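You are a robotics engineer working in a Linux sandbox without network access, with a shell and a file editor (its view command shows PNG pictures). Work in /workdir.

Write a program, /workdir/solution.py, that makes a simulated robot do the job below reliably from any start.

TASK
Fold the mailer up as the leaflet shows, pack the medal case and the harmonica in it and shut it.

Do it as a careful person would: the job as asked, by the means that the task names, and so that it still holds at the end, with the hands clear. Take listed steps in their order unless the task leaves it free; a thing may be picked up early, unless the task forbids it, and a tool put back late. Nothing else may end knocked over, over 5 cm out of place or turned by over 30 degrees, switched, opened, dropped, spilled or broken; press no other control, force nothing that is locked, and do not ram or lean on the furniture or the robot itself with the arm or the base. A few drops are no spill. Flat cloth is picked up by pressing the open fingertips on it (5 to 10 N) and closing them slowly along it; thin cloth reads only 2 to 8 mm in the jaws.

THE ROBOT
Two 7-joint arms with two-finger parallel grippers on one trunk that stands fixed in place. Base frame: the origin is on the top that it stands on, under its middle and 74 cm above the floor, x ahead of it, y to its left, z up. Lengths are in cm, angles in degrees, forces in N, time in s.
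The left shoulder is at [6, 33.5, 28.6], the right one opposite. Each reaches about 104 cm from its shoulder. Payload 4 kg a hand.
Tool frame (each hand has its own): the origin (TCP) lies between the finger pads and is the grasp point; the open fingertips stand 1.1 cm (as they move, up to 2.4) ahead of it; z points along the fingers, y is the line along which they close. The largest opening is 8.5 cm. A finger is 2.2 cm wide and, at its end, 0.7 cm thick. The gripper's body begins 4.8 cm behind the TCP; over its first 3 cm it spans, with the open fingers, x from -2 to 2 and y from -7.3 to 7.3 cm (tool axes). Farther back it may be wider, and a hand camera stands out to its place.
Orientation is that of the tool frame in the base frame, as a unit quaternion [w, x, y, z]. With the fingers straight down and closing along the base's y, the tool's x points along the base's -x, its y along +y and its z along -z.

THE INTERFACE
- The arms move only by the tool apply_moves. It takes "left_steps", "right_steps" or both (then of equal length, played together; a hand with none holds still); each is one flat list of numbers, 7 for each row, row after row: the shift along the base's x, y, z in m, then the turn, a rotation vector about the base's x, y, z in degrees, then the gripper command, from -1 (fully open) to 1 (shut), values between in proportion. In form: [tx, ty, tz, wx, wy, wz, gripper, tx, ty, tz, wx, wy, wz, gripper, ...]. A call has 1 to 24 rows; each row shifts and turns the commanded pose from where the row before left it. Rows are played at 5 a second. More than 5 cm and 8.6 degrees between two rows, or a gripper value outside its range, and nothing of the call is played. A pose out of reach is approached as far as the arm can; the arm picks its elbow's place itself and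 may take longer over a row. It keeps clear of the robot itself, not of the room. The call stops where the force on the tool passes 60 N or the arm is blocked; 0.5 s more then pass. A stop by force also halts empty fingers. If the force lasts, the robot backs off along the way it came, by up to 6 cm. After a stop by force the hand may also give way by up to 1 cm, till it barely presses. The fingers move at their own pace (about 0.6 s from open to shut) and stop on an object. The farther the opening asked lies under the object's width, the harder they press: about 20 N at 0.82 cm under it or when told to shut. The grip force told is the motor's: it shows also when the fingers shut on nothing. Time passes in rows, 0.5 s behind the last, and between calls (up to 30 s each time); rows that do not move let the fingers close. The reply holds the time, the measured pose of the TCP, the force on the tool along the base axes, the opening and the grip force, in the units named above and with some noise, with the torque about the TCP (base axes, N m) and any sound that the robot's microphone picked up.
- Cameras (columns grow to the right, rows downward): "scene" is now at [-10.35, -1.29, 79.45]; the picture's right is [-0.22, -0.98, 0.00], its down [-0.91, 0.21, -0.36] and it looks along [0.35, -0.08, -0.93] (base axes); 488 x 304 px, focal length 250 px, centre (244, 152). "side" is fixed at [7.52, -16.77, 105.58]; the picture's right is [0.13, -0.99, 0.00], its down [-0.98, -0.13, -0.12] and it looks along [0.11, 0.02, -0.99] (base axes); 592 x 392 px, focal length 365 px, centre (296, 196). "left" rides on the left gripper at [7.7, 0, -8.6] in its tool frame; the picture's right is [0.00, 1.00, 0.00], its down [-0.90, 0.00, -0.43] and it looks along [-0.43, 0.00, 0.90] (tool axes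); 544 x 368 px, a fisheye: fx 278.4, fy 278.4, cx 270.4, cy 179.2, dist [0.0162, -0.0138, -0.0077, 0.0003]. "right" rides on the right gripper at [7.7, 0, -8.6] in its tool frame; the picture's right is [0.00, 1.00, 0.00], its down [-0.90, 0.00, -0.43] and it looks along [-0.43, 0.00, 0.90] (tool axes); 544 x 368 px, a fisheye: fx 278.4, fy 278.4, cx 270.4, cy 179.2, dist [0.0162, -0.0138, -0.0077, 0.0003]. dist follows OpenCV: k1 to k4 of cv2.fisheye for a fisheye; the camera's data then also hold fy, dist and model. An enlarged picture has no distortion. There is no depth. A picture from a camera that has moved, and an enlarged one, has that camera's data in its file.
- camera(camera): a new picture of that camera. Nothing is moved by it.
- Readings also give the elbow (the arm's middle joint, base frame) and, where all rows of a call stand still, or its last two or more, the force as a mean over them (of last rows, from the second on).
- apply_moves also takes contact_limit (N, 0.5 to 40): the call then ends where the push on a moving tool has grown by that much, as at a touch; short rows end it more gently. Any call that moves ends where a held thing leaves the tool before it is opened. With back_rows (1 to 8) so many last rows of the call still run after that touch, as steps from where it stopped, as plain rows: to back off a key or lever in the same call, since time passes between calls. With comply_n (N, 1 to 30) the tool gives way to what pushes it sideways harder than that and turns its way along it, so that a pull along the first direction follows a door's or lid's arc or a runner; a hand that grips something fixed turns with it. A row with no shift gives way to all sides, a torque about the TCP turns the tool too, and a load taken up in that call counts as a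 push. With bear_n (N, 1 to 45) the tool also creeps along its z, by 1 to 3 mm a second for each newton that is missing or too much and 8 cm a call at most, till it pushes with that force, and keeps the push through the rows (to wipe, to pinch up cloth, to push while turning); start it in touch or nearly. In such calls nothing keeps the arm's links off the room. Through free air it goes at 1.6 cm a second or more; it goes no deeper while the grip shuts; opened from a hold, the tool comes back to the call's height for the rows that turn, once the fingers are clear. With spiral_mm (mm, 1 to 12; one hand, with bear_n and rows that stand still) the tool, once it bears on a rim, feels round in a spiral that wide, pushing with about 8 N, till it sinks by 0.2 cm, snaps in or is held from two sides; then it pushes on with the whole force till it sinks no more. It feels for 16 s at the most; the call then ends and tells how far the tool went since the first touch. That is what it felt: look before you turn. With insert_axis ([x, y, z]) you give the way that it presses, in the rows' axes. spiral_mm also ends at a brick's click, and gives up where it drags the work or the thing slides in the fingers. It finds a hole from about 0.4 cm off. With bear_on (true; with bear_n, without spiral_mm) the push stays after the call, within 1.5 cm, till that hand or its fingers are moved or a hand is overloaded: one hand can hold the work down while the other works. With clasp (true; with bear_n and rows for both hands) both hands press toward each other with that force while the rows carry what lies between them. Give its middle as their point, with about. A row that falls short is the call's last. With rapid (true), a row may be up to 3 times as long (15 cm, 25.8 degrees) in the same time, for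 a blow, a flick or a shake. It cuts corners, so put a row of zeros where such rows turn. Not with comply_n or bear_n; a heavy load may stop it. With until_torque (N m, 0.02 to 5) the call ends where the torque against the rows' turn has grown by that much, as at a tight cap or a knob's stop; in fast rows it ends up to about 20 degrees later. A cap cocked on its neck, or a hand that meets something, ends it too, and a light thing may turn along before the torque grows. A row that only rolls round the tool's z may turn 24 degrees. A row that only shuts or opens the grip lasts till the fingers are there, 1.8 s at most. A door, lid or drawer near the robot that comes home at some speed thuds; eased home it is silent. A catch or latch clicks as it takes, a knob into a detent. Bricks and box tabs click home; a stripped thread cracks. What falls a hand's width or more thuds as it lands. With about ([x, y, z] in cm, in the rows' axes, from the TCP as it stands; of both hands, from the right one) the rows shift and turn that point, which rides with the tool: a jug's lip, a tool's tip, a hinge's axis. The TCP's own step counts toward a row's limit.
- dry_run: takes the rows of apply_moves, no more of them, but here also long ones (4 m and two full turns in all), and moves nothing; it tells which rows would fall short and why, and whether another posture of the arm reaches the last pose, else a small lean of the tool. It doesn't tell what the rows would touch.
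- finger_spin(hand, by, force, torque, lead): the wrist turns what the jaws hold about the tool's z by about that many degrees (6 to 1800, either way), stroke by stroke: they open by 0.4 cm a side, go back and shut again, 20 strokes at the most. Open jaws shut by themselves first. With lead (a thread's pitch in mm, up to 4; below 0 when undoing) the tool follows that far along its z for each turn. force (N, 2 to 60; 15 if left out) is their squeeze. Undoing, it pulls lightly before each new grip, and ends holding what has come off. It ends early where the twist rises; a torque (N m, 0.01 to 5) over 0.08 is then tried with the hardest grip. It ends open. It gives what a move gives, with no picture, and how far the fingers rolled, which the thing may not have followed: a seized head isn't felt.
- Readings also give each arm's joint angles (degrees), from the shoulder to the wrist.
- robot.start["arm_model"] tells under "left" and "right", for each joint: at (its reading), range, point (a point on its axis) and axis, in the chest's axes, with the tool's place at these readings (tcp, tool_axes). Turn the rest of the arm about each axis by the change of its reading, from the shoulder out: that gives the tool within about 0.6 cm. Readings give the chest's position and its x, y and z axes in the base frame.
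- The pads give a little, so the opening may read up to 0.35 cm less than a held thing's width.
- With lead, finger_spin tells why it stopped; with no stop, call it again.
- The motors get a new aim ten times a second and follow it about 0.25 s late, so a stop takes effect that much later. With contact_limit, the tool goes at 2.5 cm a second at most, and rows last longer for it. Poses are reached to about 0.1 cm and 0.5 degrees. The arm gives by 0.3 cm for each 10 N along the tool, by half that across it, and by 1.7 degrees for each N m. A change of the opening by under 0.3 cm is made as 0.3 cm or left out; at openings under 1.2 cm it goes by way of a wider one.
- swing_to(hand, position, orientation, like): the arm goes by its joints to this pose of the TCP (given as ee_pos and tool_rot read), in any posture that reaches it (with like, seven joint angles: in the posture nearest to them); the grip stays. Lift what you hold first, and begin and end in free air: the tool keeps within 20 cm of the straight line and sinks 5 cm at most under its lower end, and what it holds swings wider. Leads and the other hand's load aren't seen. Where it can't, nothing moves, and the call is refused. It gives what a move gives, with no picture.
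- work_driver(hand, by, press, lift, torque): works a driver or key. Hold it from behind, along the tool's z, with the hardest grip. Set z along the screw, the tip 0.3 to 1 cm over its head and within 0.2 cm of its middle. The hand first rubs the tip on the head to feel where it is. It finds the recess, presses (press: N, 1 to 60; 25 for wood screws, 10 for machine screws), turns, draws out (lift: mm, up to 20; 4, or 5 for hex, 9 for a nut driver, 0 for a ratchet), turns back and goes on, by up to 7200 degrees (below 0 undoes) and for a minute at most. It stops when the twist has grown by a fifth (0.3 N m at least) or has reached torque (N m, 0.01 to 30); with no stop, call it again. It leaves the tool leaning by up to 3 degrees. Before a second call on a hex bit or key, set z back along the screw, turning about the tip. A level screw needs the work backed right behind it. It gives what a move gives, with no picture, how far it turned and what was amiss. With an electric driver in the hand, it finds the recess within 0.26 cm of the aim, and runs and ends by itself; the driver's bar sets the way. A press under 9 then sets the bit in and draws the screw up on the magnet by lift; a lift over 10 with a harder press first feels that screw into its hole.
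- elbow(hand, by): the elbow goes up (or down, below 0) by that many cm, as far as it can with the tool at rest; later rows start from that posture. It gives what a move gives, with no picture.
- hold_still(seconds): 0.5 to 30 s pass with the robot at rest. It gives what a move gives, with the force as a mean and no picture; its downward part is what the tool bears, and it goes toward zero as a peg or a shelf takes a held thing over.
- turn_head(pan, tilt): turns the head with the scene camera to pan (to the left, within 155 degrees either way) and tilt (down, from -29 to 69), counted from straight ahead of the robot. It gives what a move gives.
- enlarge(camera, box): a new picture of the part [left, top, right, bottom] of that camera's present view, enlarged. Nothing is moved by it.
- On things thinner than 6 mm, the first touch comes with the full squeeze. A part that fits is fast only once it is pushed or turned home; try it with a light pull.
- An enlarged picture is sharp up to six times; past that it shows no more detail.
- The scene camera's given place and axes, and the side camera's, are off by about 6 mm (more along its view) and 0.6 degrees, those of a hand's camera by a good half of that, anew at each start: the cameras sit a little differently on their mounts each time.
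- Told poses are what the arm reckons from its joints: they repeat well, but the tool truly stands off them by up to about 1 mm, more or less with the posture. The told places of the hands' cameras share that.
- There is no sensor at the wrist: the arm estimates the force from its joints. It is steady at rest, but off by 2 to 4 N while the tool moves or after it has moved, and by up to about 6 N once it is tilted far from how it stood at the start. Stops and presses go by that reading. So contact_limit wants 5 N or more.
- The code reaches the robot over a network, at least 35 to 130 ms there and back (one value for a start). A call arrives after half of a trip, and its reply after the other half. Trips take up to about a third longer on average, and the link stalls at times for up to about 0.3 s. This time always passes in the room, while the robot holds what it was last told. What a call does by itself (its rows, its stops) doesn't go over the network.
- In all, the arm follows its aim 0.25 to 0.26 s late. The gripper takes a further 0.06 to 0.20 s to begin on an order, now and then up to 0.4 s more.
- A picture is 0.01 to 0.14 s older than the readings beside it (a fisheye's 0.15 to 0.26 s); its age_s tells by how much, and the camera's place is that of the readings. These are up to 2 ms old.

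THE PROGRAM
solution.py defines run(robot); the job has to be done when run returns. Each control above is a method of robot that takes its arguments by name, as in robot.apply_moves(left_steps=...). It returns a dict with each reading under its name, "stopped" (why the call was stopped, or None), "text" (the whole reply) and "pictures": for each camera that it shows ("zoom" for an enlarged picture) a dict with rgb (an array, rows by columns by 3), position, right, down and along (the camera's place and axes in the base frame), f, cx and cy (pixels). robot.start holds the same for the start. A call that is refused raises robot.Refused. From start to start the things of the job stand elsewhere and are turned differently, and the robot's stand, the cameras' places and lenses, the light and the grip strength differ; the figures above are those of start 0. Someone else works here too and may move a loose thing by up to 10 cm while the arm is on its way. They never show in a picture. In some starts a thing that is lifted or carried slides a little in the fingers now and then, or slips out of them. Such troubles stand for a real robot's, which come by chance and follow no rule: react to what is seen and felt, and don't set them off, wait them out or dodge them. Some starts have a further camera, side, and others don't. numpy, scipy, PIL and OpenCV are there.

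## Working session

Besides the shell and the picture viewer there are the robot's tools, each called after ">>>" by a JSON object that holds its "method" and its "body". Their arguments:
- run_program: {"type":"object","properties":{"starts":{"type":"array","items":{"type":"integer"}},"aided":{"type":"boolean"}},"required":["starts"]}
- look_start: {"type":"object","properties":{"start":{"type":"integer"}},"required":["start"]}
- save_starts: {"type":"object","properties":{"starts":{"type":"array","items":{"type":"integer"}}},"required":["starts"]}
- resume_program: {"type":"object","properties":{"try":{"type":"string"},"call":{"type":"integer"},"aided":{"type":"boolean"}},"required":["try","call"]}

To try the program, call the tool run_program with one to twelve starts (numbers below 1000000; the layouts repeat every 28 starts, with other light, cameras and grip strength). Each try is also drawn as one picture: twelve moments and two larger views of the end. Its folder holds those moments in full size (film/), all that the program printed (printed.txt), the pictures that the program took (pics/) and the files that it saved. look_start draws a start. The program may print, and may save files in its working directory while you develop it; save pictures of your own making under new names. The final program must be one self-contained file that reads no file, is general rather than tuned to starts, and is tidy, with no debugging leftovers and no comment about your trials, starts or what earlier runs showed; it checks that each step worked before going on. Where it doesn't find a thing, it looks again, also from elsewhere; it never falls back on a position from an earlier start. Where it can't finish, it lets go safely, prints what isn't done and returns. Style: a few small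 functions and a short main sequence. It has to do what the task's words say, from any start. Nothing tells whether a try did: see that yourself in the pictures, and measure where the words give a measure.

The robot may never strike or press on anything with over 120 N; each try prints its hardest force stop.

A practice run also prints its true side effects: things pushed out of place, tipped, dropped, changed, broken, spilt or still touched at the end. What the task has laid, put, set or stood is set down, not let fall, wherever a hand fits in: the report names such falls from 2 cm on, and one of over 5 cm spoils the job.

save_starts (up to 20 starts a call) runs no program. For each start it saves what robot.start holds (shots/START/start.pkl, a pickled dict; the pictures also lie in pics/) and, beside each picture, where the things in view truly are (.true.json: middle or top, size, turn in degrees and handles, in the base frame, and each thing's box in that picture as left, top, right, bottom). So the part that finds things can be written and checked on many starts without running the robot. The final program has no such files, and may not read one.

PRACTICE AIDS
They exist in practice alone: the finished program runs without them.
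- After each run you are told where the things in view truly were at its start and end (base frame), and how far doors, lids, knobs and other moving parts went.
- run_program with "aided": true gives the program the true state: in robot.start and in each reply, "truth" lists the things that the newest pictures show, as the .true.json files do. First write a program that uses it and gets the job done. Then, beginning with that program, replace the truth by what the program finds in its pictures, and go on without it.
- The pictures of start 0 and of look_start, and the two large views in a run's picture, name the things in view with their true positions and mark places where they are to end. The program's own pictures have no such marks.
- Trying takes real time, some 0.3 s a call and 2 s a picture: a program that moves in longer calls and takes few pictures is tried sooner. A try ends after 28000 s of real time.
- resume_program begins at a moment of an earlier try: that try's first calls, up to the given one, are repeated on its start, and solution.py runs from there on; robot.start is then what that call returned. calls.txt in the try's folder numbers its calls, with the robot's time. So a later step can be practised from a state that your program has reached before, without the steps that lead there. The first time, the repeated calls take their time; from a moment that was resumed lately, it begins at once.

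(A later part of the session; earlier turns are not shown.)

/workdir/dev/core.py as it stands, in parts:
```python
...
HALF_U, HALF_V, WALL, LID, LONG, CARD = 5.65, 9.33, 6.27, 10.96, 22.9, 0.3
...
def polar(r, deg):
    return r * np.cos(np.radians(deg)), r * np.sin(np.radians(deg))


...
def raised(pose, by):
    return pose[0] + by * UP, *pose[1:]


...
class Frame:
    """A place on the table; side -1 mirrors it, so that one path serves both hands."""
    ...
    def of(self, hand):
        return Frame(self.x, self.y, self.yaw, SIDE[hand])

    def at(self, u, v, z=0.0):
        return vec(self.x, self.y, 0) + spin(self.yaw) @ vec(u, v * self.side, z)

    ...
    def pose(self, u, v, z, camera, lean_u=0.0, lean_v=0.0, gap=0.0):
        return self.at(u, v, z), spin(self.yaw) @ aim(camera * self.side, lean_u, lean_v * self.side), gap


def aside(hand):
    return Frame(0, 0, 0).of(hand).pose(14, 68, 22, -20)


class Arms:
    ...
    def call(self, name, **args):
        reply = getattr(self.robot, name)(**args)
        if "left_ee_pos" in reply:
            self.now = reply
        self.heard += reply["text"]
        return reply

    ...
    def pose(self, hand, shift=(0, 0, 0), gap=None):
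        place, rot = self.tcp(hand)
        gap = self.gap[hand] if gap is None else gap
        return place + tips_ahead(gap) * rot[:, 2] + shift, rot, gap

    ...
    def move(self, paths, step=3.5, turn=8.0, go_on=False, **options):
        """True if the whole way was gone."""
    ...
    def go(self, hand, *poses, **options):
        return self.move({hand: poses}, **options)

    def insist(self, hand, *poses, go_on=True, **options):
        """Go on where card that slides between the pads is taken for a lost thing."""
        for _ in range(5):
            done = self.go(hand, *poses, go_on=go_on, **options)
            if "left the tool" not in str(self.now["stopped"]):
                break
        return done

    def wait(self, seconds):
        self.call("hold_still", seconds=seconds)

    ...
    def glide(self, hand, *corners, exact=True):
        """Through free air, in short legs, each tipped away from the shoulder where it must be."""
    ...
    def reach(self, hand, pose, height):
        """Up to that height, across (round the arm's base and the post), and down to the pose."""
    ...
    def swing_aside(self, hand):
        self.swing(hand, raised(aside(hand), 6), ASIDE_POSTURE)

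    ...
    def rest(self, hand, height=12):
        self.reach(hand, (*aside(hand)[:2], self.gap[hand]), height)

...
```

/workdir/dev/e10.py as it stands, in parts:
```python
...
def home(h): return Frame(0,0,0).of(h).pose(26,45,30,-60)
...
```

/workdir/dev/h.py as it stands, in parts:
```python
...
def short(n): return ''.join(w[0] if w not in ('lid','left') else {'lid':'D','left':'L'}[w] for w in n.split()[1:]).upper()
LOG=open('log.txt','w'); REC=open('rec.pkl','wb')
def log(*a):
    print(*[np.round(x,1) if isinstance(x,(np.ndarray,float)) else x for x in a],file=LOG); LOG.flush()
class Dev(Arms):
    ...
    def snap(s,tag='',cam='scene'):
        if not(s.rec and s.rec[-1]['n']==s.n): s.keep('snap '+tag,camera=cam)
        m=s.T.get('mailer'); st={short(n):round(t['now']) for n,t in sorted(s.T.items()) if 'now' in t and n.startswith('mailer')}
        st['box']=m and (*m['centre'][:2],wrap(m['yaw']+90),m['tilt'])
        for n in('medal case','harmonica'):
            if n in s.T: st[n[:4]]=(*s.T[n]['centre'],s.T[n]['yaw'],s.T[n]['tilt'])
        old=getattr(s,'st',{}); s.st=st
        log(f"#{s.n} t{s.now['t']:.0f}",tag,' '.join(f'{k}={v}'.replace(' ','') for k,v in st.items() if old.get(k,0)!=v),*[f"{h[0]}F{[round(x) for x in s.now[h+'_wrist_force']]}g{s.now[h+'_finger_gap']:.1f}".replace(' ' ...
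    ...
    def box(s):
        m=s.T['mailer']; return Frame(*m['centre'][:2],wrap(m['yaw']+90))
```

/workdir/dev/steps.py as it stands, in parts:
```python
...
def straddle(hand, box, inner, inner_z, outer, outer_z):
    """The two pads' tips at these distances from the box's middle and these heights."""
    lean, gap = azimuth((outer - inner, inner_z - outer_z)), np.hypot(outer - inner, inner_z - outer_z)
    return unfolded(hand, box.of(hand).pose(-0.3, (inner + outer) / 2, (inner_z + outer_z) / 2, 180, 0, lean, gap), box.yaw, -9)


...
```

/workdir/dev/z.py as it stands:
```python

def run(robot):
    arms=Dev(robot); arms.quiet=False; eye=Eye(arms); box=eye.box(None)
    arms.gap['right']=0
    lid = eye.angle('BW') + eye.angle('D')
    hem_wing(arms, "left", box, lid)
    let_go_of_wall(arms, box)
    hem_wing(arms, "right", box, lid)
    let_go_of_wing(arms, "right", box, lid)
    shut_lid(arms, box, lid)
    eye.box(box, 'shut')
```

View /workdir/runs/084_start19/film.png

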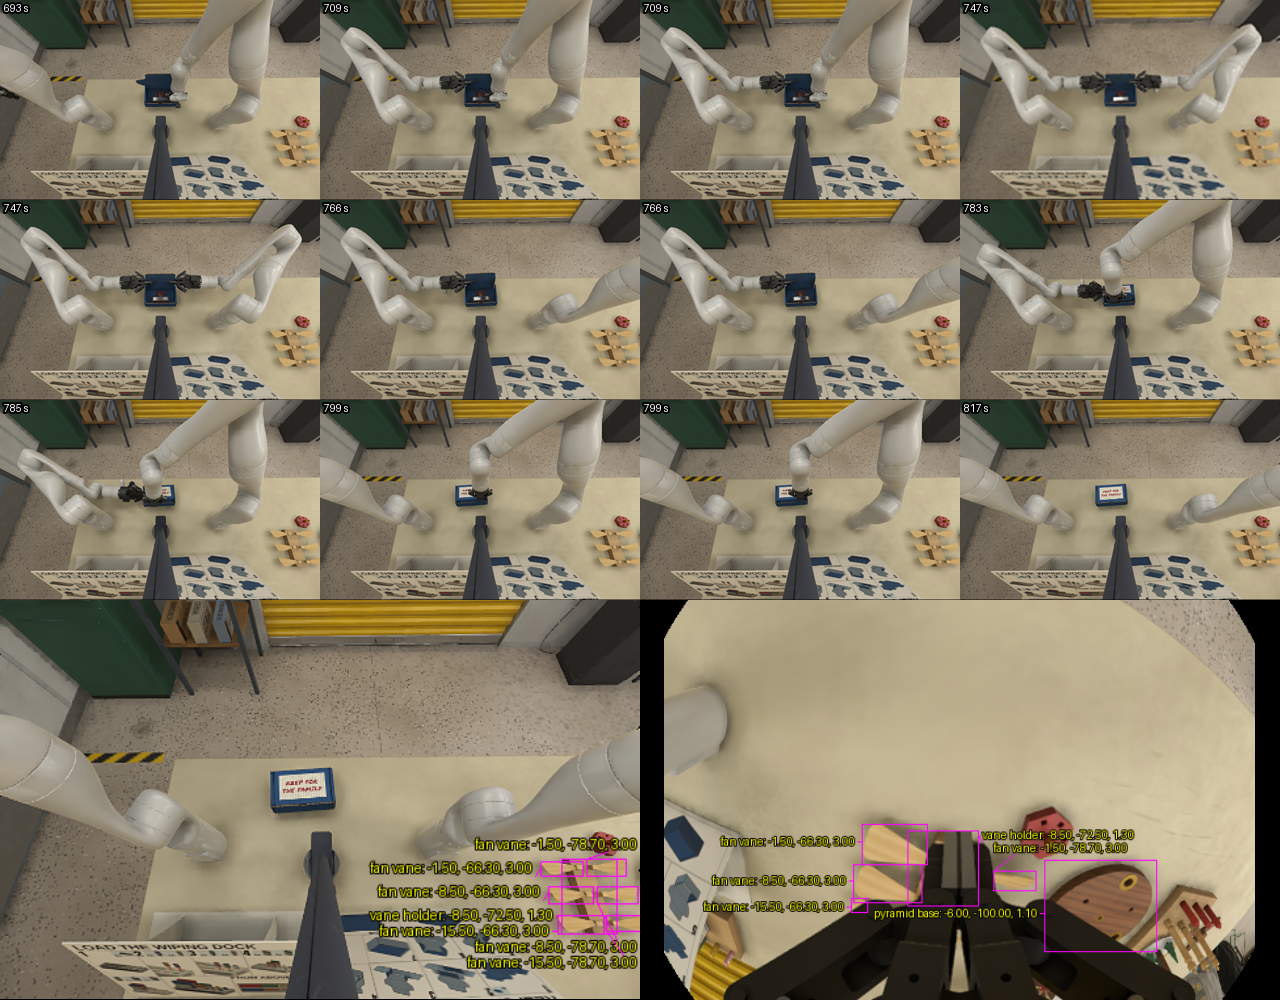

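```bash
cd /workdir && cat > dev/lid.py <<'E'


def on_lid(deg, along, ahead=0.0):
    """u and z of a point so far up the lid, which stands at deg, and so far in front of it."""
    cos, sin = polar(1, deg)
    return HALF_U + along * cos - ahead * sin, WALL + 0.15 + along * sin + ahead * cos


def wing_pose(f, lid, v, front, rear=-2.0):
    """The hand level from the side, its camera below and its pads so far in front of the lid."""
    u, z = on_lid(lid, 7.6, (front + rear) / 2)
    (du, dz), (cos, sin) = polar(1, lid), polar(1, 6)
    inward, along = f.at(0, -1) - f.at(0, 0), f.at(du, 0, dz) - f.at(0, 0)
    camera, fingers = sin * inward - cos * along, cos * inward + sin * along
    return f.at(u, v, z), np.column_stack([camera, np.cross(fingers, camera), fingers]), front - rear


WING_WAY = [(17, -2), (12, -2), (11.8, 0.8), (10.7, 2.9), (8.9, 3.7), (7, 3.6), (6.1, 2.8), (6.3, 1.2, -1.2)]


def half_level(f):
    return f.pose(3, 30, 20, 90, 0, 45)


def hem_pose(f, lid):
    return wing_pose(f, lid, 6.3, 0.15, 0.15)


def hem_wing(arms, hand, box, lid):
    """Fold the wing right over and pinch it flat to the lid, so that it springs back only to a little past square."""
    f = box.of(hand)
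    arms.swing_aside(hand)
    arms.glide(hand, half_level(f))
    arms.call("elbow", hand=hand, by=40)
    arms.glide(hand, raised(wing_pose(f, lid, 24, -2), 4))
    arms.go(hand, *[wing_pose(f, lid, *p) for p in WING_WAY], step=1)
    arms.insist(hand, *[hem_pose(f, lid)] * 4)
    arms.snap('hem')
    arms.wait(8)


def let_go_of_wing(arms, hand, box, lid):
    f = box.of(hand)
    arms.insist(hand, *[wing_pose(f, lid, 6.3, 1.1, -2.2)] * 3)
    arms.snap('opened')
    arms.insist(hand, wing_pose(f, lid, 14, 1.1, -2.2), step=1)
    arms.glide(hand, raised(wing_pose(f, lid, 24, 1.1, -2.2), 5), half_level(f), aside(hand))
    arms.snap('wing done')


def tuck_pose(box, lid, deg, r=3.6):
    """An upright finger's edge on the tuck, which is folded by deg."""
    u, z = on_lid(lid, LID + polar(r, deg)[0], polar(r, deg)[1])
    return box.pose(u - 1.25, 3 - 6 * 0, z, 0)


def shut_lid(arms, box, lid):
    """The left hand steers the lid by its hem, while the right one folds the tuck, guides it in and presses the lid home."""
    f = box.of("left")
    arms.insist("left", *[hem_pose(f, a) for a in np.linspace(lid, 145, 12)], step=1)
    arms.snap('145')
    arms.reach("right", raised(tuck_pose(box, 145, 0, 3), 3), 22)
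    arms.go("right", *[tuck_pose(box, 145, a) for a in (0, 20, 40, 55, 70, 85, 95, 105, 115)], step=1, go_on=True)
    arms.snap('tuck')
    way = [(149, 116), (153, 114), (157, 107)]
    arms.move({"left": [hem_pose(f, a) for a, _ in way], "right": [tuck_pose(box, *p, 3) for p in way]}, step=0.5, go_on=True)
    arms.snap('in')
    u, z = on_lid(157, 9, -0.15)
    arms.go("right", *[box.pose(*p, 0) for p in ((-8, 3, 9), (-8, 1, 13), (u - 1.1, 0, 13), (u - 1.1, 0, z + 0.9))], step=2, go_on=True)
    arms.snap('on top')
    let_go_of_wing(arms, "left", box, 157)
    arms.go("right", box.pose(-3.8, 0, 6.2, 0), step=0.4)
    arms.wait(6)
    arms.go("right", box.pose(-3.8, 0, 12, 0), step=1)
    arms.rest("right")
E
sed -i 's/arms.quiet=False/arms.quiet=True/' dev/z.py; dev/mk items steps lid eye0 main z
```

```text
(no output)
```

>>> {"method": "resume_program", "body": {"try": "081_start19", "call": 381, "aided": true}}

```text
start 19: the program ran to its end; ended at 814 s after 56 calls; force stops 0; side effects: none; picture: runs/085_start19/film.png
truly, at the start (base frame, cm): mailer middle [20.2, -0.4, 0.2], turned 63.0 degrees; medal case middle [16.4, -39.7, 1.0], turned -122.0 degrees; mailer inside top [19.9, -0.2, 0.3], turned 63.0 degrees; harmonica middle [28.0, 41.8, 1.0], turned 156.0 degrees; mailer right front ear middle [33.2, 5.8, 0.2], turned to -0.0 degrees (shut 90.0, open 0.0); mailer right inner wall middle [29.1, 16.8, 0.2], turned to 0.0 degrees (shut 90.0, open 0.0); mailer right wall top middle [27.5, 13.8, 0.2], turned to 0.0 degrees (shut 90.0, open 0.0); mailer right outer wall middle [25.9, 10.7, 0.2], turned to -0.0 degrees (shut 90.0, open 0.0); mailer front wall middle [28.0, -4.4, 0.2], turned to 0.0 degrees (shut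 90.0, open 0.0); mailer right back ear middle [17.8, 13.8, 0.2], turned to 0.0 degrees (shut 90.0, open 0.0); fan vane middle [-1.5, -78.7, 3.0], turned -90.0 degrees; fan vane middle [-1.5, -66.3, 3.0], turned 90.0 degrees; mailer back wall middle [12.4, 3.6, 0.2], turned to -0.0 degrees (shut 90.0, open 0.0); mailer right lid wing middle [9.5, 16.9, 0.2], turned to 0.0 degrees (shut 90.0, open 0.0)
truly, at the end (base frame, cm): mailer middle [21.7, 0.0, 0.2], turned -90.0 degrees; harmonica middle [19.9, -0.2, 3.2], turned -89.0 degrees; fan vane middle [-1.5, -66.3, 3.0], turned 90.0 degrees; fan vane middle [-1.5, -78.7, 3.0], turned -90.0 degrees; fan vane middle [-8.5, -66.3, 3.0], turned 90.0 degrees; vane holder middle [-8.5, -72.5, 1.3], turned 90.0 degrees; fan vane middle [-8.5, -78.7, 3.0], turned -90.0 degrees; fan vane middle [-15.5, -66.3, 3.0], turned 90.0 degrees; fan vane middle [-15.5, -78.7, 3.0], turned -90.0 degrees; pyramid base middle [-6.0, -100.0, 1.1], turned 90.0 degrees
truly, parts that move: mailer right front ear turns from 90 (shut) to 0 (open) degrees: -0 at the start, -0 to 89.6 on the way, 89.5 at the end; mailer right inner wall turns from 90 (shut) to 0 (open) degrees: 0 at the start, 0 to 89.6 on the way, 89.6 at the end; mailer right wall top turns from 90 (shut) to 0 (open) degrees: 0 at the start, 0 to 91 on the way, 89.7 at the end; mailer right outer wall turns from 90 (shut) to 0 (open) degrees: -0 at the start, -0 to 90 on the way, 89.6 at the end; mailer front wall turns from 90 (shut) to 0 (open) degrees: 0 at the start, 0 to 90.6 on the way, 89.4 at the end; mailer right back ear turns from 90 (shut) to 0 (open) degrees: 0 at the start, 0 to 0 on the way, 0 at the end; mailer back wall turns from 90 (shut) to 0 (open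) degrees: -0 at the start, -0 to 91.2 on the way, 91 at the end; mailer right lid wing turns from 90 (shut) to 0 (open) degrees: 0 at the start, 0 to 172 on the way, 102.6 at the end
```

```bash
cd /workdir && dev/lg | cut -c1-200
```

```text
#1 t693 box BW=89 FW=91 LIW=96 LDW=-1 LOW=90 LWT=83 D=7 RFE=90 ROW=90 RWT=90 TF=1 box=(21.5,0.0,0.0,0) meda=(21.6,0.0,1.3,0.0,0) harm=(19.5,0.0,3.2,-90.0,0)
#8 t709 hem FW=90 LDW=172 RWT=91 box=(21.5,0.1,0.0,0) meda=(21.6,0.1,1.3,0.0,0) harm=(19.5,0.1,3.2,-90.0,0) lF[-1,-3,1]g0.6
#23 t746 hem BW=90 D=6 RIW=90 RDW=172 RWT=90 meda=(21.6,0.1,1.3,1.0,0) harm=(19.7,-0.1,3.2,-88.0,0) rF[2,-2,3]g0.5
#26 t756 opened RDW=142 box=(21.6,0.0,2.0,0) meda=(21.8,0.0,1.3,2.0,0) harm=(19.8,-0.2,3.2,-87.0,0)
#30 t765 wing done RDW=103 TF=0 box=(21.7,0.0,2.0,0) meda=(21.8,-0.1,1.3,2.0,0) harm=(19.9,-0.3,3.2,-87.0,0)
#32 t768 145 BW=91 D=54 box=(21.7,0.0,1.0,0) meda=(21.9,-0.1,1.3,1.0,0) harm=(19.9,-0.2,3.2,-88.0,0) lF[-3,-2,4]g0.6
#38 t780 tuck TF=108 box=(22.0,0.0,1.0,0) meda=(22.1,-0.1,1.3,1.0,0) harm=(20.2,-0.2,3.2,-87.0,0) rF[-3,2,4]g0.0
#40 t782 in D=66 TF=105 box=(21.7,0.1,1.0,0) meda=(21.9,0.0,1.3,1.0,0) harm=(19.9,-0.1,3.2,-88.0,0) lF[-2,-2,4]g0.6
#42 t785 on top FW=89 TF=104 box=(21.6,0.1,1.0,0) meda=(21.7,0.0,1.3,1.0,0) harm=(19.7,-0.1,3.2,-88.0,0)
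#44 t786 opened LDW=147 D=65 box=(21.6,0.0,0.0,0) meda=(21.8,0.0,1.3,0.0,0) harm=(19.8,-0.2,3.2,-88.0,0) lF[-6,-1,2]g3.3
#48 t796 wing done LDW=103 box=(21.7,0.0,0.0,0) harm=(19.8,-0.2,3.2,-89.0,0)
#56 t814 shut D=91 TF=88 harm=(19.9,-0.2,3.2,-89.0,0)
```

```bash
cd /workdir && sed -i 's/3 - 6 \* 0, z, 0/3, z, 0/' dev/lid.py && cat > dev/ls <<'E'
#!/bin/sh
# last N runs, trouble lines only
for d in $(ls -d /workdir/runs/* | sort -V | tail -${1:-1}); do echo "== $(basename $d)"; n=$(wc -l < $d/log.txt); head -n $((n-${2:-3})) $d/log.txt | grep -E "OOR|ABORT|NO CLICK|stopped|force|!|blocked|thud|Trouble" | grep -v "heard: click" | cut -c1-230; tail -${2:-3} $d/log.txt | cut -c1-260; done
E
chmod +x dev/ls
dev/mk items steps lid eye0 main
```

```text
(no output)
```

>>> {"method": "run_program", "body": {"starts": [0,4,20,22], "aided": true}}

```text
start 0: the program crashed; ended at 457 s after 242 calls; force stops 0; side effects: kb box is still touched; kb box left side is still touched; picture: runs/086_start0/film.png
truly, at the start (base frame, cm): mailer middle [17.3, 1.6, 0.2], turned 104.0 degrees; medal case middle [20.3, -32.7, 1.0], turned -5.0 degrees; mailer inside top [17.0, 1.5, 0.3], turned 104.0 degrees; harmonica middle [0.8, 17.5, 1.0], turned 19.0 degrees; mailer front wall middle [25.8, 3.8, 0.2], turned to 0.0 degrees (shut 90.0, open 0.0); mailer right front ear middle [22.9, 14.9, 0.2], turned to -0.0 degrees (shut 90.0, open 0.0); mailer left front ear middle [28.6, -7.3, 0.2], turned to -0.0 degrees (shut 90.0, open 0.0); mailer right outer wall middle [14.2, 13.7, 0.2], turned to -0.0 degrees (shut 90.0, open 0.0); mailer right wall top middle [13.3, 17.1, 0.2], turned to 0.0 degrees (shut 90.0, open 0.0); mailer left inner wall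 middle [22.2, -17.2, 0.2], turned to 0.0 degrees (shut 90.0, open 0.0); mailer right inner wall middle [12.5, 20.4, 0.2], turned to 0.0 degrees (shut 90.0, open 0.0); mailer left wall top middle [21.3, -13.8, 0.2], turned to 0.0 degrees (shut 90.0, open 0.0); mailer left outer wall middle [20.5, -10.5, 0.2], turned to -0.0 degrees (shut 90.0, open 0.0)
truly, at the end (base frame, cm): mailer middle [22.8, 4.1, 0.2], turned -74.0 degrees; medal case middle [24.1, -38.0, 1.0], turned -2.0 degrees; mailer inside top [23.2, 4.2, 0.3], turned -74.0 degrees; harmonica middle [18.1, -50.2, 1.0], turned -90.0 degrees; mailer left outer wall middle [19.3, 16.1, 0.1], turned to -0.1 degrees (shut 90.0, open 0.0); mailer right wall top middle [25.3, -4.6, 6.6], turned to 69.6 degrees (shut 90.0, open 0.0); mailer left front ear middle [13.8, 13.4, 3.1], turned to -4.8 degrees (shut 90.0, open 0.0); mailer right lid wing middle [31.2, -4.5, 12.0], turned to -0.2 degrees (shut 90.0, open 0.0); mailer left wall top middle [18.3, 19.4, 0.1], turned to 0.9 degrees (shut 90.0, open 0.0); mailer right inner wall middle [25.2, -4.2, 3.6], turned to 108.4 degrees (shut 90.0, open 0.0); mailer right outer wall middle [25.4, -4.9, 3.3], turned to 89.8 degrees (shut 90.0, open 0.0); mailer right front ear middle [22.1, -5.5, 3.3], turned to 89.5 degrees (shut 90.0, open 0.0); mailer right back ear middle [28.6, -3.7, 3.3], turned to 89.5 degrees (shut 90.0, open 0.0); mailer left back ear middle [25.6, 16.8, 3.1], turned to -8.8 degrees (shut 90.0, open 0.0); mailer left inner wall middle [17.4, 22.7, 0.2], turned to -0.0 degrees (shut 90.0, open 0.0); mailer front wall middle [17.2, 2.4, 3.3], turned to 85.8 degrees (shut 90.0, open 0.0)
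truly, parts that move: mailer front wall turns from 90 (shut) to 0 (open) degrees: 0 at the start, 0 to 143.9 on the way, 85.8 at the end; mailer right front ear turns from 90 (shut) to 0 (open) degrees: -0 at the start, -16.6 to 156.8 on the way, 89.5 at the end; mailer left front ear turns from 90 (shut) to 0 (open) degrees: -0 at the start, -16.6 to -0 on the way, -4.8 at the end; mailer right outer wall turns from 90 (shut) to 0 (open) degrees: -0 at the start, -0.1 to 90.5 on the way, 89.8 at the end; mailer right wall top turns from 90 (shut) to 0 (open) degrees: 0 at the start, -1.7 to 97.4 on the way, 69.6 at the end; mailer left inner wall turns from 90 (shut) to 0 (open) degrees: 0 at the start, 0 to 0.1 on the way, -0 at the end; mailer right inner wall turns from 90 (shut) to 0 (open) degrees: 0 at the start, 0 to 108.5 on the way, 108.4 at the end; mailer left wall top turns from 90 (shut) to 0 (open) degrees: 0 at the start, 0 to 0.9 on the way, 0.9 at the end
Traceback (most recent call last):
  File "solution.py", line 818, in run
    box = build_side(arms, eye, "right", box)
  File "solution.py", line 792, in build_side
    if 'click' not in arms.heard: return 1/0
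                                         ~^~
ZeroDivisionError: division by zero

start 4: the program crashed; ended at 43 s after 26 calls; force stops 0; side effects: kb medal is still touched; picture: runs/086_start4/film.png
truly, at the start (base frame, cm): mailer middle [20.7, 21.8, 0.2], turned 75.0 degrees; medal case middle [20.5, -15.5, 1.0], turned 160.0 degrees; mailer inside top [20.3, 21.9, 0.3], turned 75.0 degrees; harmonica middle [25.4, 52.5, 1.0], turned -23.0 degrees; mailer left front ear middle [26.2, 8.5, 0.2], turned to -0.0 degrees (shut 90.0, open 0.0); mailer front wall middle [29.1, 19.6, 0.2], turned to 0.0 degrees (shut 90.0, open 0.0); mailer left outer wall middle [17.5, 9.7, 0.2], turned to -0.0 degrees (shut 90.0, open 0.0); mailer left wall top middle [16.6, 6.3, 0.2], turned to 0.0 degrees (shut 90.0, open 0.0); mailer left inner wall middle [15.8, 3.0, 0.2], turned to 0.0 degrees (shut 90.0, open 0.0); mailer right front ear middle [31.9, 30.7, 0.2], turned to -0.0 degrees (shut 90.0, open 0.0); mailer right inner wall middle [25.5, 40.5, 0.2], turned to 0.0 degrees (shut 90.0, open 0.0); mailer left back ear middle [9.4, 12.8, 0.2], turned to 0.0 degrees (shut 90.0, open 0.0); mailer right outer wall middle [23.8, 33.9, 0.2], turned to -0.0 degrees (shut 90.0, open 0.0); mailer back wall middle [12.1, 24.0, 0.2], turned to -0.0 degrees (shut 90.0, open 0.0); mailer right wall top middle [24.7, 37.2, 0.2], turned to 0.0 degrees (shut 90.0, open 0.0)
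truly, at the end (base frame, cm): mailer middle [20.7, 21.8, 0.2], turned 75.0 degrees; medal case middle [20.5, -15.6, 4.9], turned 160.0 degrees; mailer inside top [20.3, 21.9, 0.3], turned 75.0 degrees; harmonica middle [25.4, 52.5, 1.0], turned -23.0 degrees; mailer left inner wall middle [15.8, 3.0, 0.2], turned to 0.0 degrees (shut 90.0, open 0.0); mailer left wall top middle [16.6, 6.3, 0.2], turned to 0.0 degrees (shut 90.0, open 0.0); mailer left front ear middle [26.2, 8.5, 0.2], turned to -0.0 degrees (shut 90.0, open 0.0); mailer left outer wall middle [17.5, 9.7, 0.2], turned to -0.0 degrees (shut 90.0, open 0.0); fan vane middle [-1.5, -58.7, 3.0], turned -90.0 degrees; mailer left back ear middle [9.4, 12.8, 0.2], turned to 0.0 degrees (shut 90.0, open 0.0); fan vane middle [-8.5, -58.7, 3.0], turned -90.0 degrees; pyramid base middle [-6.0, -80.0, 1.1], turned 90.0 degrees; fan vane middle [-1.5, -46.3, 3.0], turned 90.0 degrees; vane holder middle [-8.5, -52.5, 1.3], turned 90.0 degrees; mailer front wall middle [29.1, 19.6, 0.2], turned to 0.0 degrees (shut 90.0, open 0.0); fan vane middle [-15.5, -58.7, 3.0], turned -90.0 degrees
truly, parts that move: mailer left front ear turns from 90 (shut) to 0 (open) degrees: -0 at the start, -0 to -0 on the way, -0 at the end; mailer front wall turns from 90 (shut) to 0 (open) degrees: 0 at the start, 0 to 0 on the way, 0 at the end; mailer left outer wall turns from 90 (shut) to 0 (open) degrees: -0 at the start, -0 to -0 on the way, -0 at the end; mailer left wall top turns from 90 (shut) to 0 (open) degrees: 0 at the start, 0 to 0 on the way, 0 at the end; mailer left inner wall turns from 90 (shut) to 0 (open) degrees: 0 at the start, 0 to 0 on the way, 0 at the end; mailer right front ear turns from 90 (shut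) to 0 (open) degrees: -0 at the start, -0 to -0 on the way, -0 at the end; mailer right inner wall turns from 90 (shut) to 0 (open) degrees: 0 at the start, 0 to 0 on the way, 0 at the end; mailer left back ear turns from 90 (shut) to 0 (open) degrees: 0 at the start, 0 to 0 on the way, 0 at the end
Traceback (most recent call last):
  File "solution.py", line 815, in run
    clear_table(arms, eye, abs(box.yaw) > 90)
    ~~~~~~~~~~~^^^^^^^^^^^^^^^^^^^^^^^^^^^^^^
  File "solution.py", line 735, in clear_table
    park(arms, eye, item, turned)
    ~~~~^^^^^^^^^^^^^^^^^^^^^^^^^
  File "solution.py", line 373, in park
    spot = parking_place(eye, item, hand, lean, turned)
  File "solution.py", line 366, in parking_place
    raise Trouble(f"no free place for the {item}")
<run_path>.Trouble: no free place for the medal case

start 20: the program crashed; ended at 38 s after 26 calls; force stops 0; side effects: kb medal is still touched; picture: runs/086_start20/film.png
truly, at the start (base frame, cm): mailer middle [20.8, 5.3, 0.2], turned 119.0 degrees; medal case middle [5.0, -18.7, 1.0], turned -76.0 degrees; mailer inside top [20.4, 5.1, 0.3], turned 119.0 degrees; harmonica middle [19.0, 31.7, 1.0], turned 33.0 degrees; mailer left front ear middle [33.9, -0.6, 0.2], turned to -0.0 degrees (shut 90.0, open 0.0); mailer left outer wall middle [26.8, -5.7, 0.2], turned to -0.0 degrees (shut 90.0, open 0.0); mailer front wall middle [28.5, 9.5, 0.2], turned to 0.0 degrees (shut 90.0, open 0.0); mailer left wall top middle [28.5, -8.7, 0.2], turned to 0.0 degrees (shut 90.0, open 0.0); mailer left inner wall middle [30.1, -11.7, 0.2], turned to 0.0 degrees (shut 90.0, open 0.0); mailer left back ear middle [18.7, -9.0, 0.2], turned to 0.0 degrees (shut 90.0, open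 0.0); mailer right front ear middle [22.9, 19.5, 0.2], turned to -0.0 degrees (shut 90.0, open 0.0); mailer back wall middle [13.1, 1.0, 0.2], turned to -0.0 degrees (shut 90.0, open 0.0); mailer right outer wall middle [14.8, 16.2, 0.2], turned to -0.0 degrees (shut 90.0, open 0.0); mailer left lid wing middle [10.5, -12.3, 0.2], turned to 0.0 degrees (shut 90.0, open 0.0); mailer right wall top middle [13.1, 19.3, 0.2], turned to 0.0 degrees (shut 90.0, open 0.0); mailer right back ear middle [7.7, 11.2, 0.2], turned to 0.0 degrees (shut 90.0, open 0.0)
truly, at the end (base frame, cm): mailer middle [20.8, 5.3, 0.2], turned 119.0 degrees; medal case middle [5.2, -19.0, 5.1], turned -66.0 degrees; mailer inside top [20.4, 5.1, 0.3], turned 119.0 degrees; harmonica middle [19.0, 31.7, 1.0], turned 33.0 degrees; mailer left lid wing middle [10.5, -12.3, 0.2], turned to 0.0 degrees (shut 90.0, open 0.0); mailer tuck flap middle [-1.8, -7.1, 0.2], turned to -0.0 degrees (shut 90.0, open 0.0); mailer lid middle [5.5, -3.1, 0.2], turned to -0.0 degrees (shut 90.0, open 0.0); mailer left back ear middle [18.7, -9.0, 0.2], turned to 0.0 degrees (shut 90.0, open 0.0); mailer back wall middle [13.1, 1.0, 0.2], turned to -0.0 degrees (shut 90.0, open 0.0); mailer leaflet middle [-21.2, -23.7, 13.3], turned 89.0 degrees; mailer right lid wing middle [0.4, 6.1, 0.2], turned to 0.0 degrees (shut 90.0, open 0.0); mailer left outer wall middle [26.8, -5.7, 0.2], turned to -0.0 degrees (shut 90.0, open 0.0); mailer left wall top middle [28.5, -8.7, 0.2], turned to 0.0 degrees (shut 90.0, open 0.0); fan vane middle [-1.5, -66.3, 3.0], turned 90.0 degrees; mailer left inner wall middle [30.1, -11.7, 0.2], turned to 0.0 degrees (shut 90.0, open 0.0); fan vane middle [-1.5, -78.7, 3.0],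 turned -90.0 degrees
truly, parts that move: mailer left front ear turns from 90 (shut) to 0 (open) degrees: -0 at the start, -0 to -0 on the way, -0 at the end; mailer left outer wall turns from 90 (shut) to 0 (open) degrees: -0 at the start, -0 to -0 on the way, -0 at the end; mailer front wall turns from 90 (shut) to 0 (open) degrees: 0 at the start, 0 to 0 on the way, 0 at the end; mailer left wall top turns from 90 (shut) to 0 (open) degrees: 0 at the start, 0 to 0 on the way, 0 at the end; mailer left inner wall turns from 90 (shut) to 0 (open) degrees: 0 at the start, 0 to 0 on the way, 0 at the end; mailer left back ear turns from 90 (shut) to 0 (open) degrees: 0 at the start, 0 to 0 on the way, 0 at the end; mailer right front ear turns from 90 (shut) to 0 (open) degrees: -0 at the start, -0 to -0 on the way, -0 at the end; mailer back wall turns from 90 (shut) to 0 (open) degrees: -0 at the start, -0 to -0 on the way, -0 at the end
Traceback (most recent call last):
  File "solution.py", line 815, in run
    clear_table(arms, eye, abs(box.yaw) > 90)
    ~~~~~~~~~~~^^^^^^^^^^^^^^^^^^^^^^^^^^^^^^
  File "solution.py", line 735, in clear_table
    park(arms, eye, item, turned)
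    ~~~~^^^^^^^^^^^^^^^^^^^^^^^^^
  File "solution.py", line 373, in park
    spot = parking_place(eye, item, hand, lean, turned)
  File "solution.py", line 366, in parking_place
    raise Trouble(f"no free place for the {item}")
<run_path>.Trouble: no free place for the medal case

start 22: the program crashed; ended at 44 s after 26 calls; force stops 0; side effects: kb medal is still touched; picture: runs/086_start22/film.png
truly, at the start (base frame, cm): mailer middle [6.1, 17.5, 0.2], turned 92.0 degrees; medal case middle [13.5, -17.8, 1.0], turned -157.0 degrees; mailer inside top [5.7, 17.5, 0.3], turned 92.0 degrees; harmonica middle [-0.3, 53.5, 1.0], turned -5.0 degrees; mailer left front ear middle [15.1, 6.3, 0.2], turned to -0.0 degrees (shut 90.0, open 0.0); mailer front wall middle [14.9, 17.8, 0.2], turned to 0.0 degrees (shut 90.0, open 0.0); mailer left wall top middle [6.5, 1.5, 0.2], turned to 0.0 degrees (shut 90.0, open 0.0); mailer left inner wall middle [6.6, -1.9, 0.2], turned to 0.0 degrees (shut 90.0, open 0.0); mailer left outer wall middle [6.4, 5.0, 0.2], turned to -0.0 degrees (shut 90.0, open 0.0); mailer right front ear middle [14.4, 29.3, 0.2], turned to -0.0 degrees (shut 90.0, open 0.0)
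truly, at the end (base frame, cm): mailer middle [6.1, 17.5, 0.2], turned 92.0 degrees; medal case middle [13.5, -17.7, 4.9], turned -157.0 degrees; mailer inside top [5.7, 17.5, 0.3], turned 92.0 degrees; harmonica middle [-0.3, 53.5, 1.0], turned -5.0 degrees; mailer left inner wall middle [6.6, -1.9, 0.2], turned to 0.0 degrees (shut 90.0, open 0.0); mailer left wall top middle [6.5, 1.5, 0.2], turned to 0.0 degrees (shut 90.0, open 0.0); mailer left outer wall middle [6.4, 5.0, 0.2], turned to -0.0 degrees (shut 90.0, open 0.0); mailer left front ear middle [15.1, 6.3, 0.2], turned to -0.0 degrees (shut 90.0, open 0.0); mailer left back ear middle [-2.2, 5.8, 0.2], turned to 0.0 degrees (shut 90.0, open 0.0); mailer left lid wing middle [-11.1, 6.5, 0.2], turned to 0.0 degrees (shut 90.0, open 0.0); mailer front wall middle [14.9, 17.8, 0.2], turned to 0.0 degrees (shut 90.0, open 0.0); fan vane middle [-16.5, -63.7, 3.0], turned -90.0 degrees; mailer back wall middle [-2.7, 17.3, 0.2], turned to -0.0 degrees (shut 90.0, open 0.0); fan vane middle [-16.5, -51.3, 3.0], turned 90.0 degrees; mailer lid middle [-11.4, 17.0, 0.2], turned to -0.0 degrees (shut 90.0, open 0.0); fan vane middle [-23.5, -63.7, 3.0], turned -90.0 degrees
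truly, parts that move: mailer left front ear turns from 90 (shut) to 0 (open) degrees: -0 at the start, -0 to -0 on the way, -0 at the end; mailer front wall turns from 90 (shut) to 0 (open) degrees: 0 at the start, 0 to 0 on the way, 0 at the end; mailer left wall top turns from 90 (shut) to 0 (open) degrees: 0 at the start, 0 to 0 on the way, 0 at the end; mailer left inner wall turns from 90 (shut) to 0 (open) degrees: 0 at the start, 0 to 0 on the way, 0 at the end; mailer left outer wall turns from 90 (shut) to 0 (open) degrees: -0 at the start, -0 to -0 on the way, -0 at the end; mailer right front ear turns from 90 (shut) to 0 (open) degrees: -0 at the start, -0 to -0 on the way, -0 at the end; mailer right inner wall turns from 90 (shut) to 0 (open) degrees: 0 at the start, 0 to 0 on the way, 0 at the end; mailer right wall top turns from 90 (shut) to 0 (open) degrees: 0 at the start, 0 to 0 on the way, 0 at the end
Traceback (most recent call last):
  File "solution.py", line 815, in run
    clear_table(arms, eye, abs(box.yaw) > 90)
    ~~~~~~~~~~~^^^^^^^^^^^^^^^^^^^^^^^^^^^^^^
  File "solution.py", line 735, in clear_table
    park(arms, eye, item, turned)
    ~~~~^^^^^^^^^^^^^^^^^^^^^^^^^
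  File "solution.py", line 373, in park
    spot = parking_place(eye, item, hand, lean, turned)
  File "solution.py", line 366, in parking_place
    raise Trouble(f"no free place for the {item}")
<run_path>.Trouble: no free place for the medal case
```

```bash
cd /workdir && cat runs/086_start0/log.txt | cut -c1-170
```

```text
#9 t13 box box=(17.3,1.6,-166.0,0) meda=(20.3,-32.7,1.0,-5.0,0) harm=(0.8,17.5,1.0,19.0,0)
#33 t40 parked meda=(24.1,-38.0,1.0,-2.0,0)
#67 t82 parked harm=(18.1,-50.2,1.0,-90.0,0)
#71 t82 box 
#83 t105 dragged box=(19.8,0.4,-167.0,0)
#89 t114 held  lF[1,3,39]g8.6
#95 t127 fw39 FW=34 box=(19.6,0.3,-168.0,0) rF[12,-1,1]g4.3
#97 t130 fw17 FW=11
#99 t140 pinched FW=86 rF[0,2,1]g0.5
#112 t171 carried FW=46 LBE=1 box=(22.5,3.8,17.0,0)
#118 t181 held  rF[-1,-2,24]g8.8
#125 t206 fw over FW=144 LFE=-17 LDW=1 RFE=-17 RIW=1 RWT=-1 box=(23.1,4.0,16.0,0) lF[-2,1,10]g4.2
#127 t210 fw FW=86 LFE=-5 RFE=-5 box=(23.0,4.0,16.0,0)
#132 t218 front 
#140 t249 bw over BW=146 FW=85 LBE=-22 D=10 RBE=-22 TF=1 box=(22.9,3.9,16.0,0) lF[-5,0,15]g0.0
#143 t256 bw BW=88 LBE=-9 D=12 RBE=-9
#153 t271 walls BW=87
#160 t283 before ear LWT=1 lF[3,0,35]g8.6
#166 t298 ear155 BW=77 RBE=158
#171 t315 ear BW=87 D=8 RBE=94 rF[0,0,-4]g0.0
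#176 t324 before ear LDW=0 D=9 RIW=0
#182 t338 ear155 FW=77 RFE=157 RWT=0 box=(22.9,4.0,16.0,0)
#187 t356 ear FW=86 RFE=92
#192 t364 ears 
#199 t380 p1 RIW=43 RWT=5 box=(22.8,4.1,16.0,0) rF[3,-13,13]g4.4
#202 t387 p3 RIW=57 ROW=2 RWT=12
#204 t389 p4 RIW=26 ROW=1 RWT=1
#209 t398 prised  rF[1,0,-3]g4.0
#215 t412 up RIW=62 ROW=90 RWT=12
#217 t415 part RIW=52 RWT=62 rF[0,-2,4]g2.7
#222 t437 part FW=85 RBE=93 RIW=50 RWT=91 rF[0,0,4]g1.8
#224 t438 (7.4, 3.5, 9.6, 3.5) FW=86 RBE=90 RFE=89 RIW=57 ROW=89 RWT=97
#226 t441 (6.9, 0.9, 9.7, 0.9) BW=86 RBE=89 RIW=64
#228 t442 (8.1, 0.9, 9.6, 0.9) RIW=90 RWT=79 rF[-2,4,0]g2.0
#230 t443 (8.62, 0.9, 9.38, 0.9) RBE=90 RFE=90 RIW=105 ROW=90 RWT=70 rF[-2,5,4]g1.4
#232 t444 (8.62, 0.9, 9.38, 0.9) RIW=108 rF[-1,2,5]g1.1
#234 t445 (8.62, 0.5, 9.38, 0.5)  rF[0,2,9]g1.1
#236 t446 (7.3, 0.8, 10.7, 0.8) 
#238 t447 (7.3, 0.8, 10.7, 0.8) 
#240 t452 (7.3, 8, 10.7, 8) 
#242 t456 seated 
NO CLICK
```

```bash
cd /workdir && cat > dev/y.py <<'E'

def st(arms,t):
    arms.snap(t); T=arms.T; log('   ',*[f"{short(n)}={T[n]['now']}" for n in ('mailer front wall','mailer back wall','mailer right outer wall','mailer right wall top','mailer right inner wall') if n in T])
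def run(robot):
    arms=Dev(robot); arms.quiet=True; arms.strict=False; arms.gap['right']=0; arms.snap(); LOG.truncate(0); LOG.seek(0)
    box=Frame(22.8,4.1,16); h='right'
    S=lambda *p:straddle(h,box,*p)
    for z in (8,6.9,6.5,6.1,5.7,8):
        arms.go(h,S(8.9,z,8.9,z),step=.4); st(arms,f'top {z}')
    arms.go(h,S(7.3,8,10.7,8),S(7.3,8,10.7,8),S(7.3,0.9,10.7,0.9),step=1)
    arms.insist(h,*[S(9,0.9,9,0.9)]*4); st(arms,'firm')
    arms.insist(h,*[S(9,0.5,9,0.5)]*2); st(arms,'firm down')
    arms.insist(h,*[S(7.3,0.8,10.7,0.8)]*3,S(7.3,8,10.7,8),step=1); st(arms,'open')
    for z in (8,8,8,6.9,6.1,8):
        arms.go(h,S(8.9,z,8.9,z),step=.4)
        if z!=8: st(arms,f'top {z}')
    st(arms,'end')
E
dev/mk items steps y
```

```text
(no output)
```

>>> {"method": "resume_program", "body": {"try": "086_start0", "call": 242, "aided": true}}

```text
start 0: the program ran to its end; ended at 480 s after 29 calls; force stops 0; side effects: kb box is still touched; kb box left side is still touched; picture: runs/087_start0/film.png
truly, at the start (base frame, cm): mailer middle [17.3, 1.6, 0.2], turned 104.0 degrees; medal case middle [20.3, -32.7, 1.0], turned -5.0 degrees; mailer inside top [17.0, 1.5, 0.3], turned 104.0 degrees; harmonica middle [0.8, 17.5, 1.0], turned 19.0 degrees; mailer front wall middle [25.8, 3.8, 0.2], turned to 0.0 degrees (shut 90.0, open 0.0); mailer right front ear middle [22.9, 14.9, 0.2], turned to -0.0 degrees (shut 90.0, open 0.0); mailer left front ear middle [28.6, -7.3, 0.2], turned to -0.0 degrees (shut 90.0, open 0.0); mailer right outer wall middle [14.2, 13.7, 0.2], turned to -0.0 degrees (shut 90.0, open 0.0); mailer right wall top middle [13.3, 17.1, 0.2], turned to 0.0 degrees (shut 90.0, open 0.0); mailer left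 inner wall middle [22.2, -17.2, 0.2], turned to 0.0 degrees (shut 90.0, open 0.0); mailer right inner wall middle [12.5, 20.4, 0.2], turned to 0.0 degrees (shut 90.0, open 0.0); mailer left wall top middle [21.3, -13.8, 0.2], turned to 0.0 degrees (shut 90.0, open 0.0); mailer left outer wall middle [20.5, -10.5, 0.2], turned to -0.0 degrees (shut 90.0, open 0.0)
truly, at the end (base frame, cm): mailer middle [22.8, 4.0, 0.2], turned -74.0 degrees; medal case middle [24.1, -38.0, 1.0], turned -2.0 degrees; mailer inside top [23.2, 4.1, 0.3], turned -74.0 degrees; harmonica middle [18.1, -50.2, 1.0], turned -90.0 degrees; mailer right wall top middle [25.3, -4.6, 6.5], turned to 81.8 degrees (shut 90.0, open 0.0); mailer left outer wall middle [19.3, 16.0, 0.1], turned to -0.1 degrees (shut 90.0, open 0.0); mailer left front ear middle [13.9, 13.4, 3.2], turned to -4.8 degrees (shut 90.0, open 0.0); mailer right lid wing middle [30.8, -4.6, 11.9], turned to -0.2 degrees (shut 90.0, open 0.0); mailer right inner wall middle [25.2, -4.3, 3.5], turned to 97.5 degrees (shut 90.0, open 0.0); mailer right outer wall middle [25.4, -5.0, 3.3], turned to 89.6 degrees (shut 90.0, open 0.0); mailer left wall top middle [18.3, 19.4, 0.1], turned to 0.9 degrees (shut 90.0, open 0.0); mailer right front ear middle [22.2, -5.5, 3.3], turned to 89.5 degrees (shut 90.0, open 0.0); mailer right back ear middle [28.5, -3.7, 3.3], turned to 89.5 degrees (shut 90.0, open 0.0); mailer left back ear middle [25.5, 16.7, 3.2], turned to -8.8 degrees (shut 90.0, open 0.0); mailer left inner wall middle [17.4, 22.6, 0.2], turned to -0.0 degrees (shut 90.0, open 0.0); mailer front wall middle [17.3, 2.4, 3.3], turned to 87.9 degrees (shut 90.0, open 0.0)
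truly, parts that move: mailer front wall turns from 90 (shut) to 0 (open) degrees: 0 at the start, 0 to 143.9 on the way, 87.9 at the end; mailer right front ear turns from 90 (shut) to 0 (open) degrees: -0 at the start, -16.6 to 156.8 on the way, 89.5 at the end; mailer left front ear turns from 90 (shut) to 0 (open) degrees: -0 at the start, -16.6 to -0 on the way, -4.8 at the end; mailer right outer wall turns from 90 (shut) to 0 (open) degrees: -0 at the start, -0.1 to 90.5 on the way, 89.6 at the end; mailer right wall top turns from 90 (shut) to 0 (open) degrees: 0 at the start, -1.7 to 97.4 on the way, 81.8 at the end; mailer left inner wall turns from 90 (shut) to 0 (open) degrees: 0 at the start, 0 to 0.1 on the way, -0 at the end; mailer right inner wall turns from 90 (shut) to 0 (open) degrees: 0 at the start, 0 to 110 on the way, 97.5 at the end; mailer left wall top turns from 90 (shut) to 0 (open) degrees: 0 at the start, 0 to 0.9 on the way, 0.9 at the end
```

```bash
cd /workdir && dev/lg | cut -c1-200
```

```text
#3 t458 top 8 
    FW=85.8 ROW=89.8 RWT=69.6 RIW=108.4
#5 t459 top 6.9 
    FW=85.8 ROW=89.8 RWT=69.6 RIW=108.4
#7 t460 top 6.5  rF[-1,-1,4]g0.0
    FW=85.8 ROW=89.8 RWT=69.6 RIW=108.3
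#9 t461 top 6.1  rF[-3,-1,21]g0.0
    FW=85.7 ROW=89.8 RWT=69.8 RIW=108.2
#11 t462 top 5.7 RIW=109 RWT=69 rF[-6,-4,49]g0.0
    FW=85.7 ROW=90.4 RWT=69.1 RIW=108.8
#13 t464 top 8 RIW=108 RWT=70 rF[-3,2,12]g0.0
    FW=85.7 ROW=89.7 RWT=69.8 RIW=108.1
#16 t469 firm RIW=110 box=(22.8,4.0,16.0,0) rF[-1,4,0]g0.9
    FW=85.7 ROW=90.0 RWT=70.1 RIW=110.0
#18 t470 firm down  rF[-2,2,11]g0.9
    FW=85.7 ROW=90.0 RWT=70.4 RIW=109.7
#20 t473 open RIW=104 RWT=75
    FW=85.7 ROW=89.7 RWT=74.9 RIW=104.2
#25 t477 top 6.9 
    FW=85.7 ROW=89.7 RWT=75.3 RIW=103.9
#26 t=478 r[24.9, -4.4, 6.8] F[-3, 0, 11] g0.0 j37,26,-33,129,46,30,89 sw16 e21,-22,66 heard: click, click
#27 t478 top 6.1 FW=88 RIW=98 RWT=82 rF[-3,0,11]g0.0
    FW=87.9 ROW=89.6 RWT=81.8 RIW=97.5
#29 t479 end 
    FW=87.9 ROW=89.6 RWT=81.8 RIW=97.5
```

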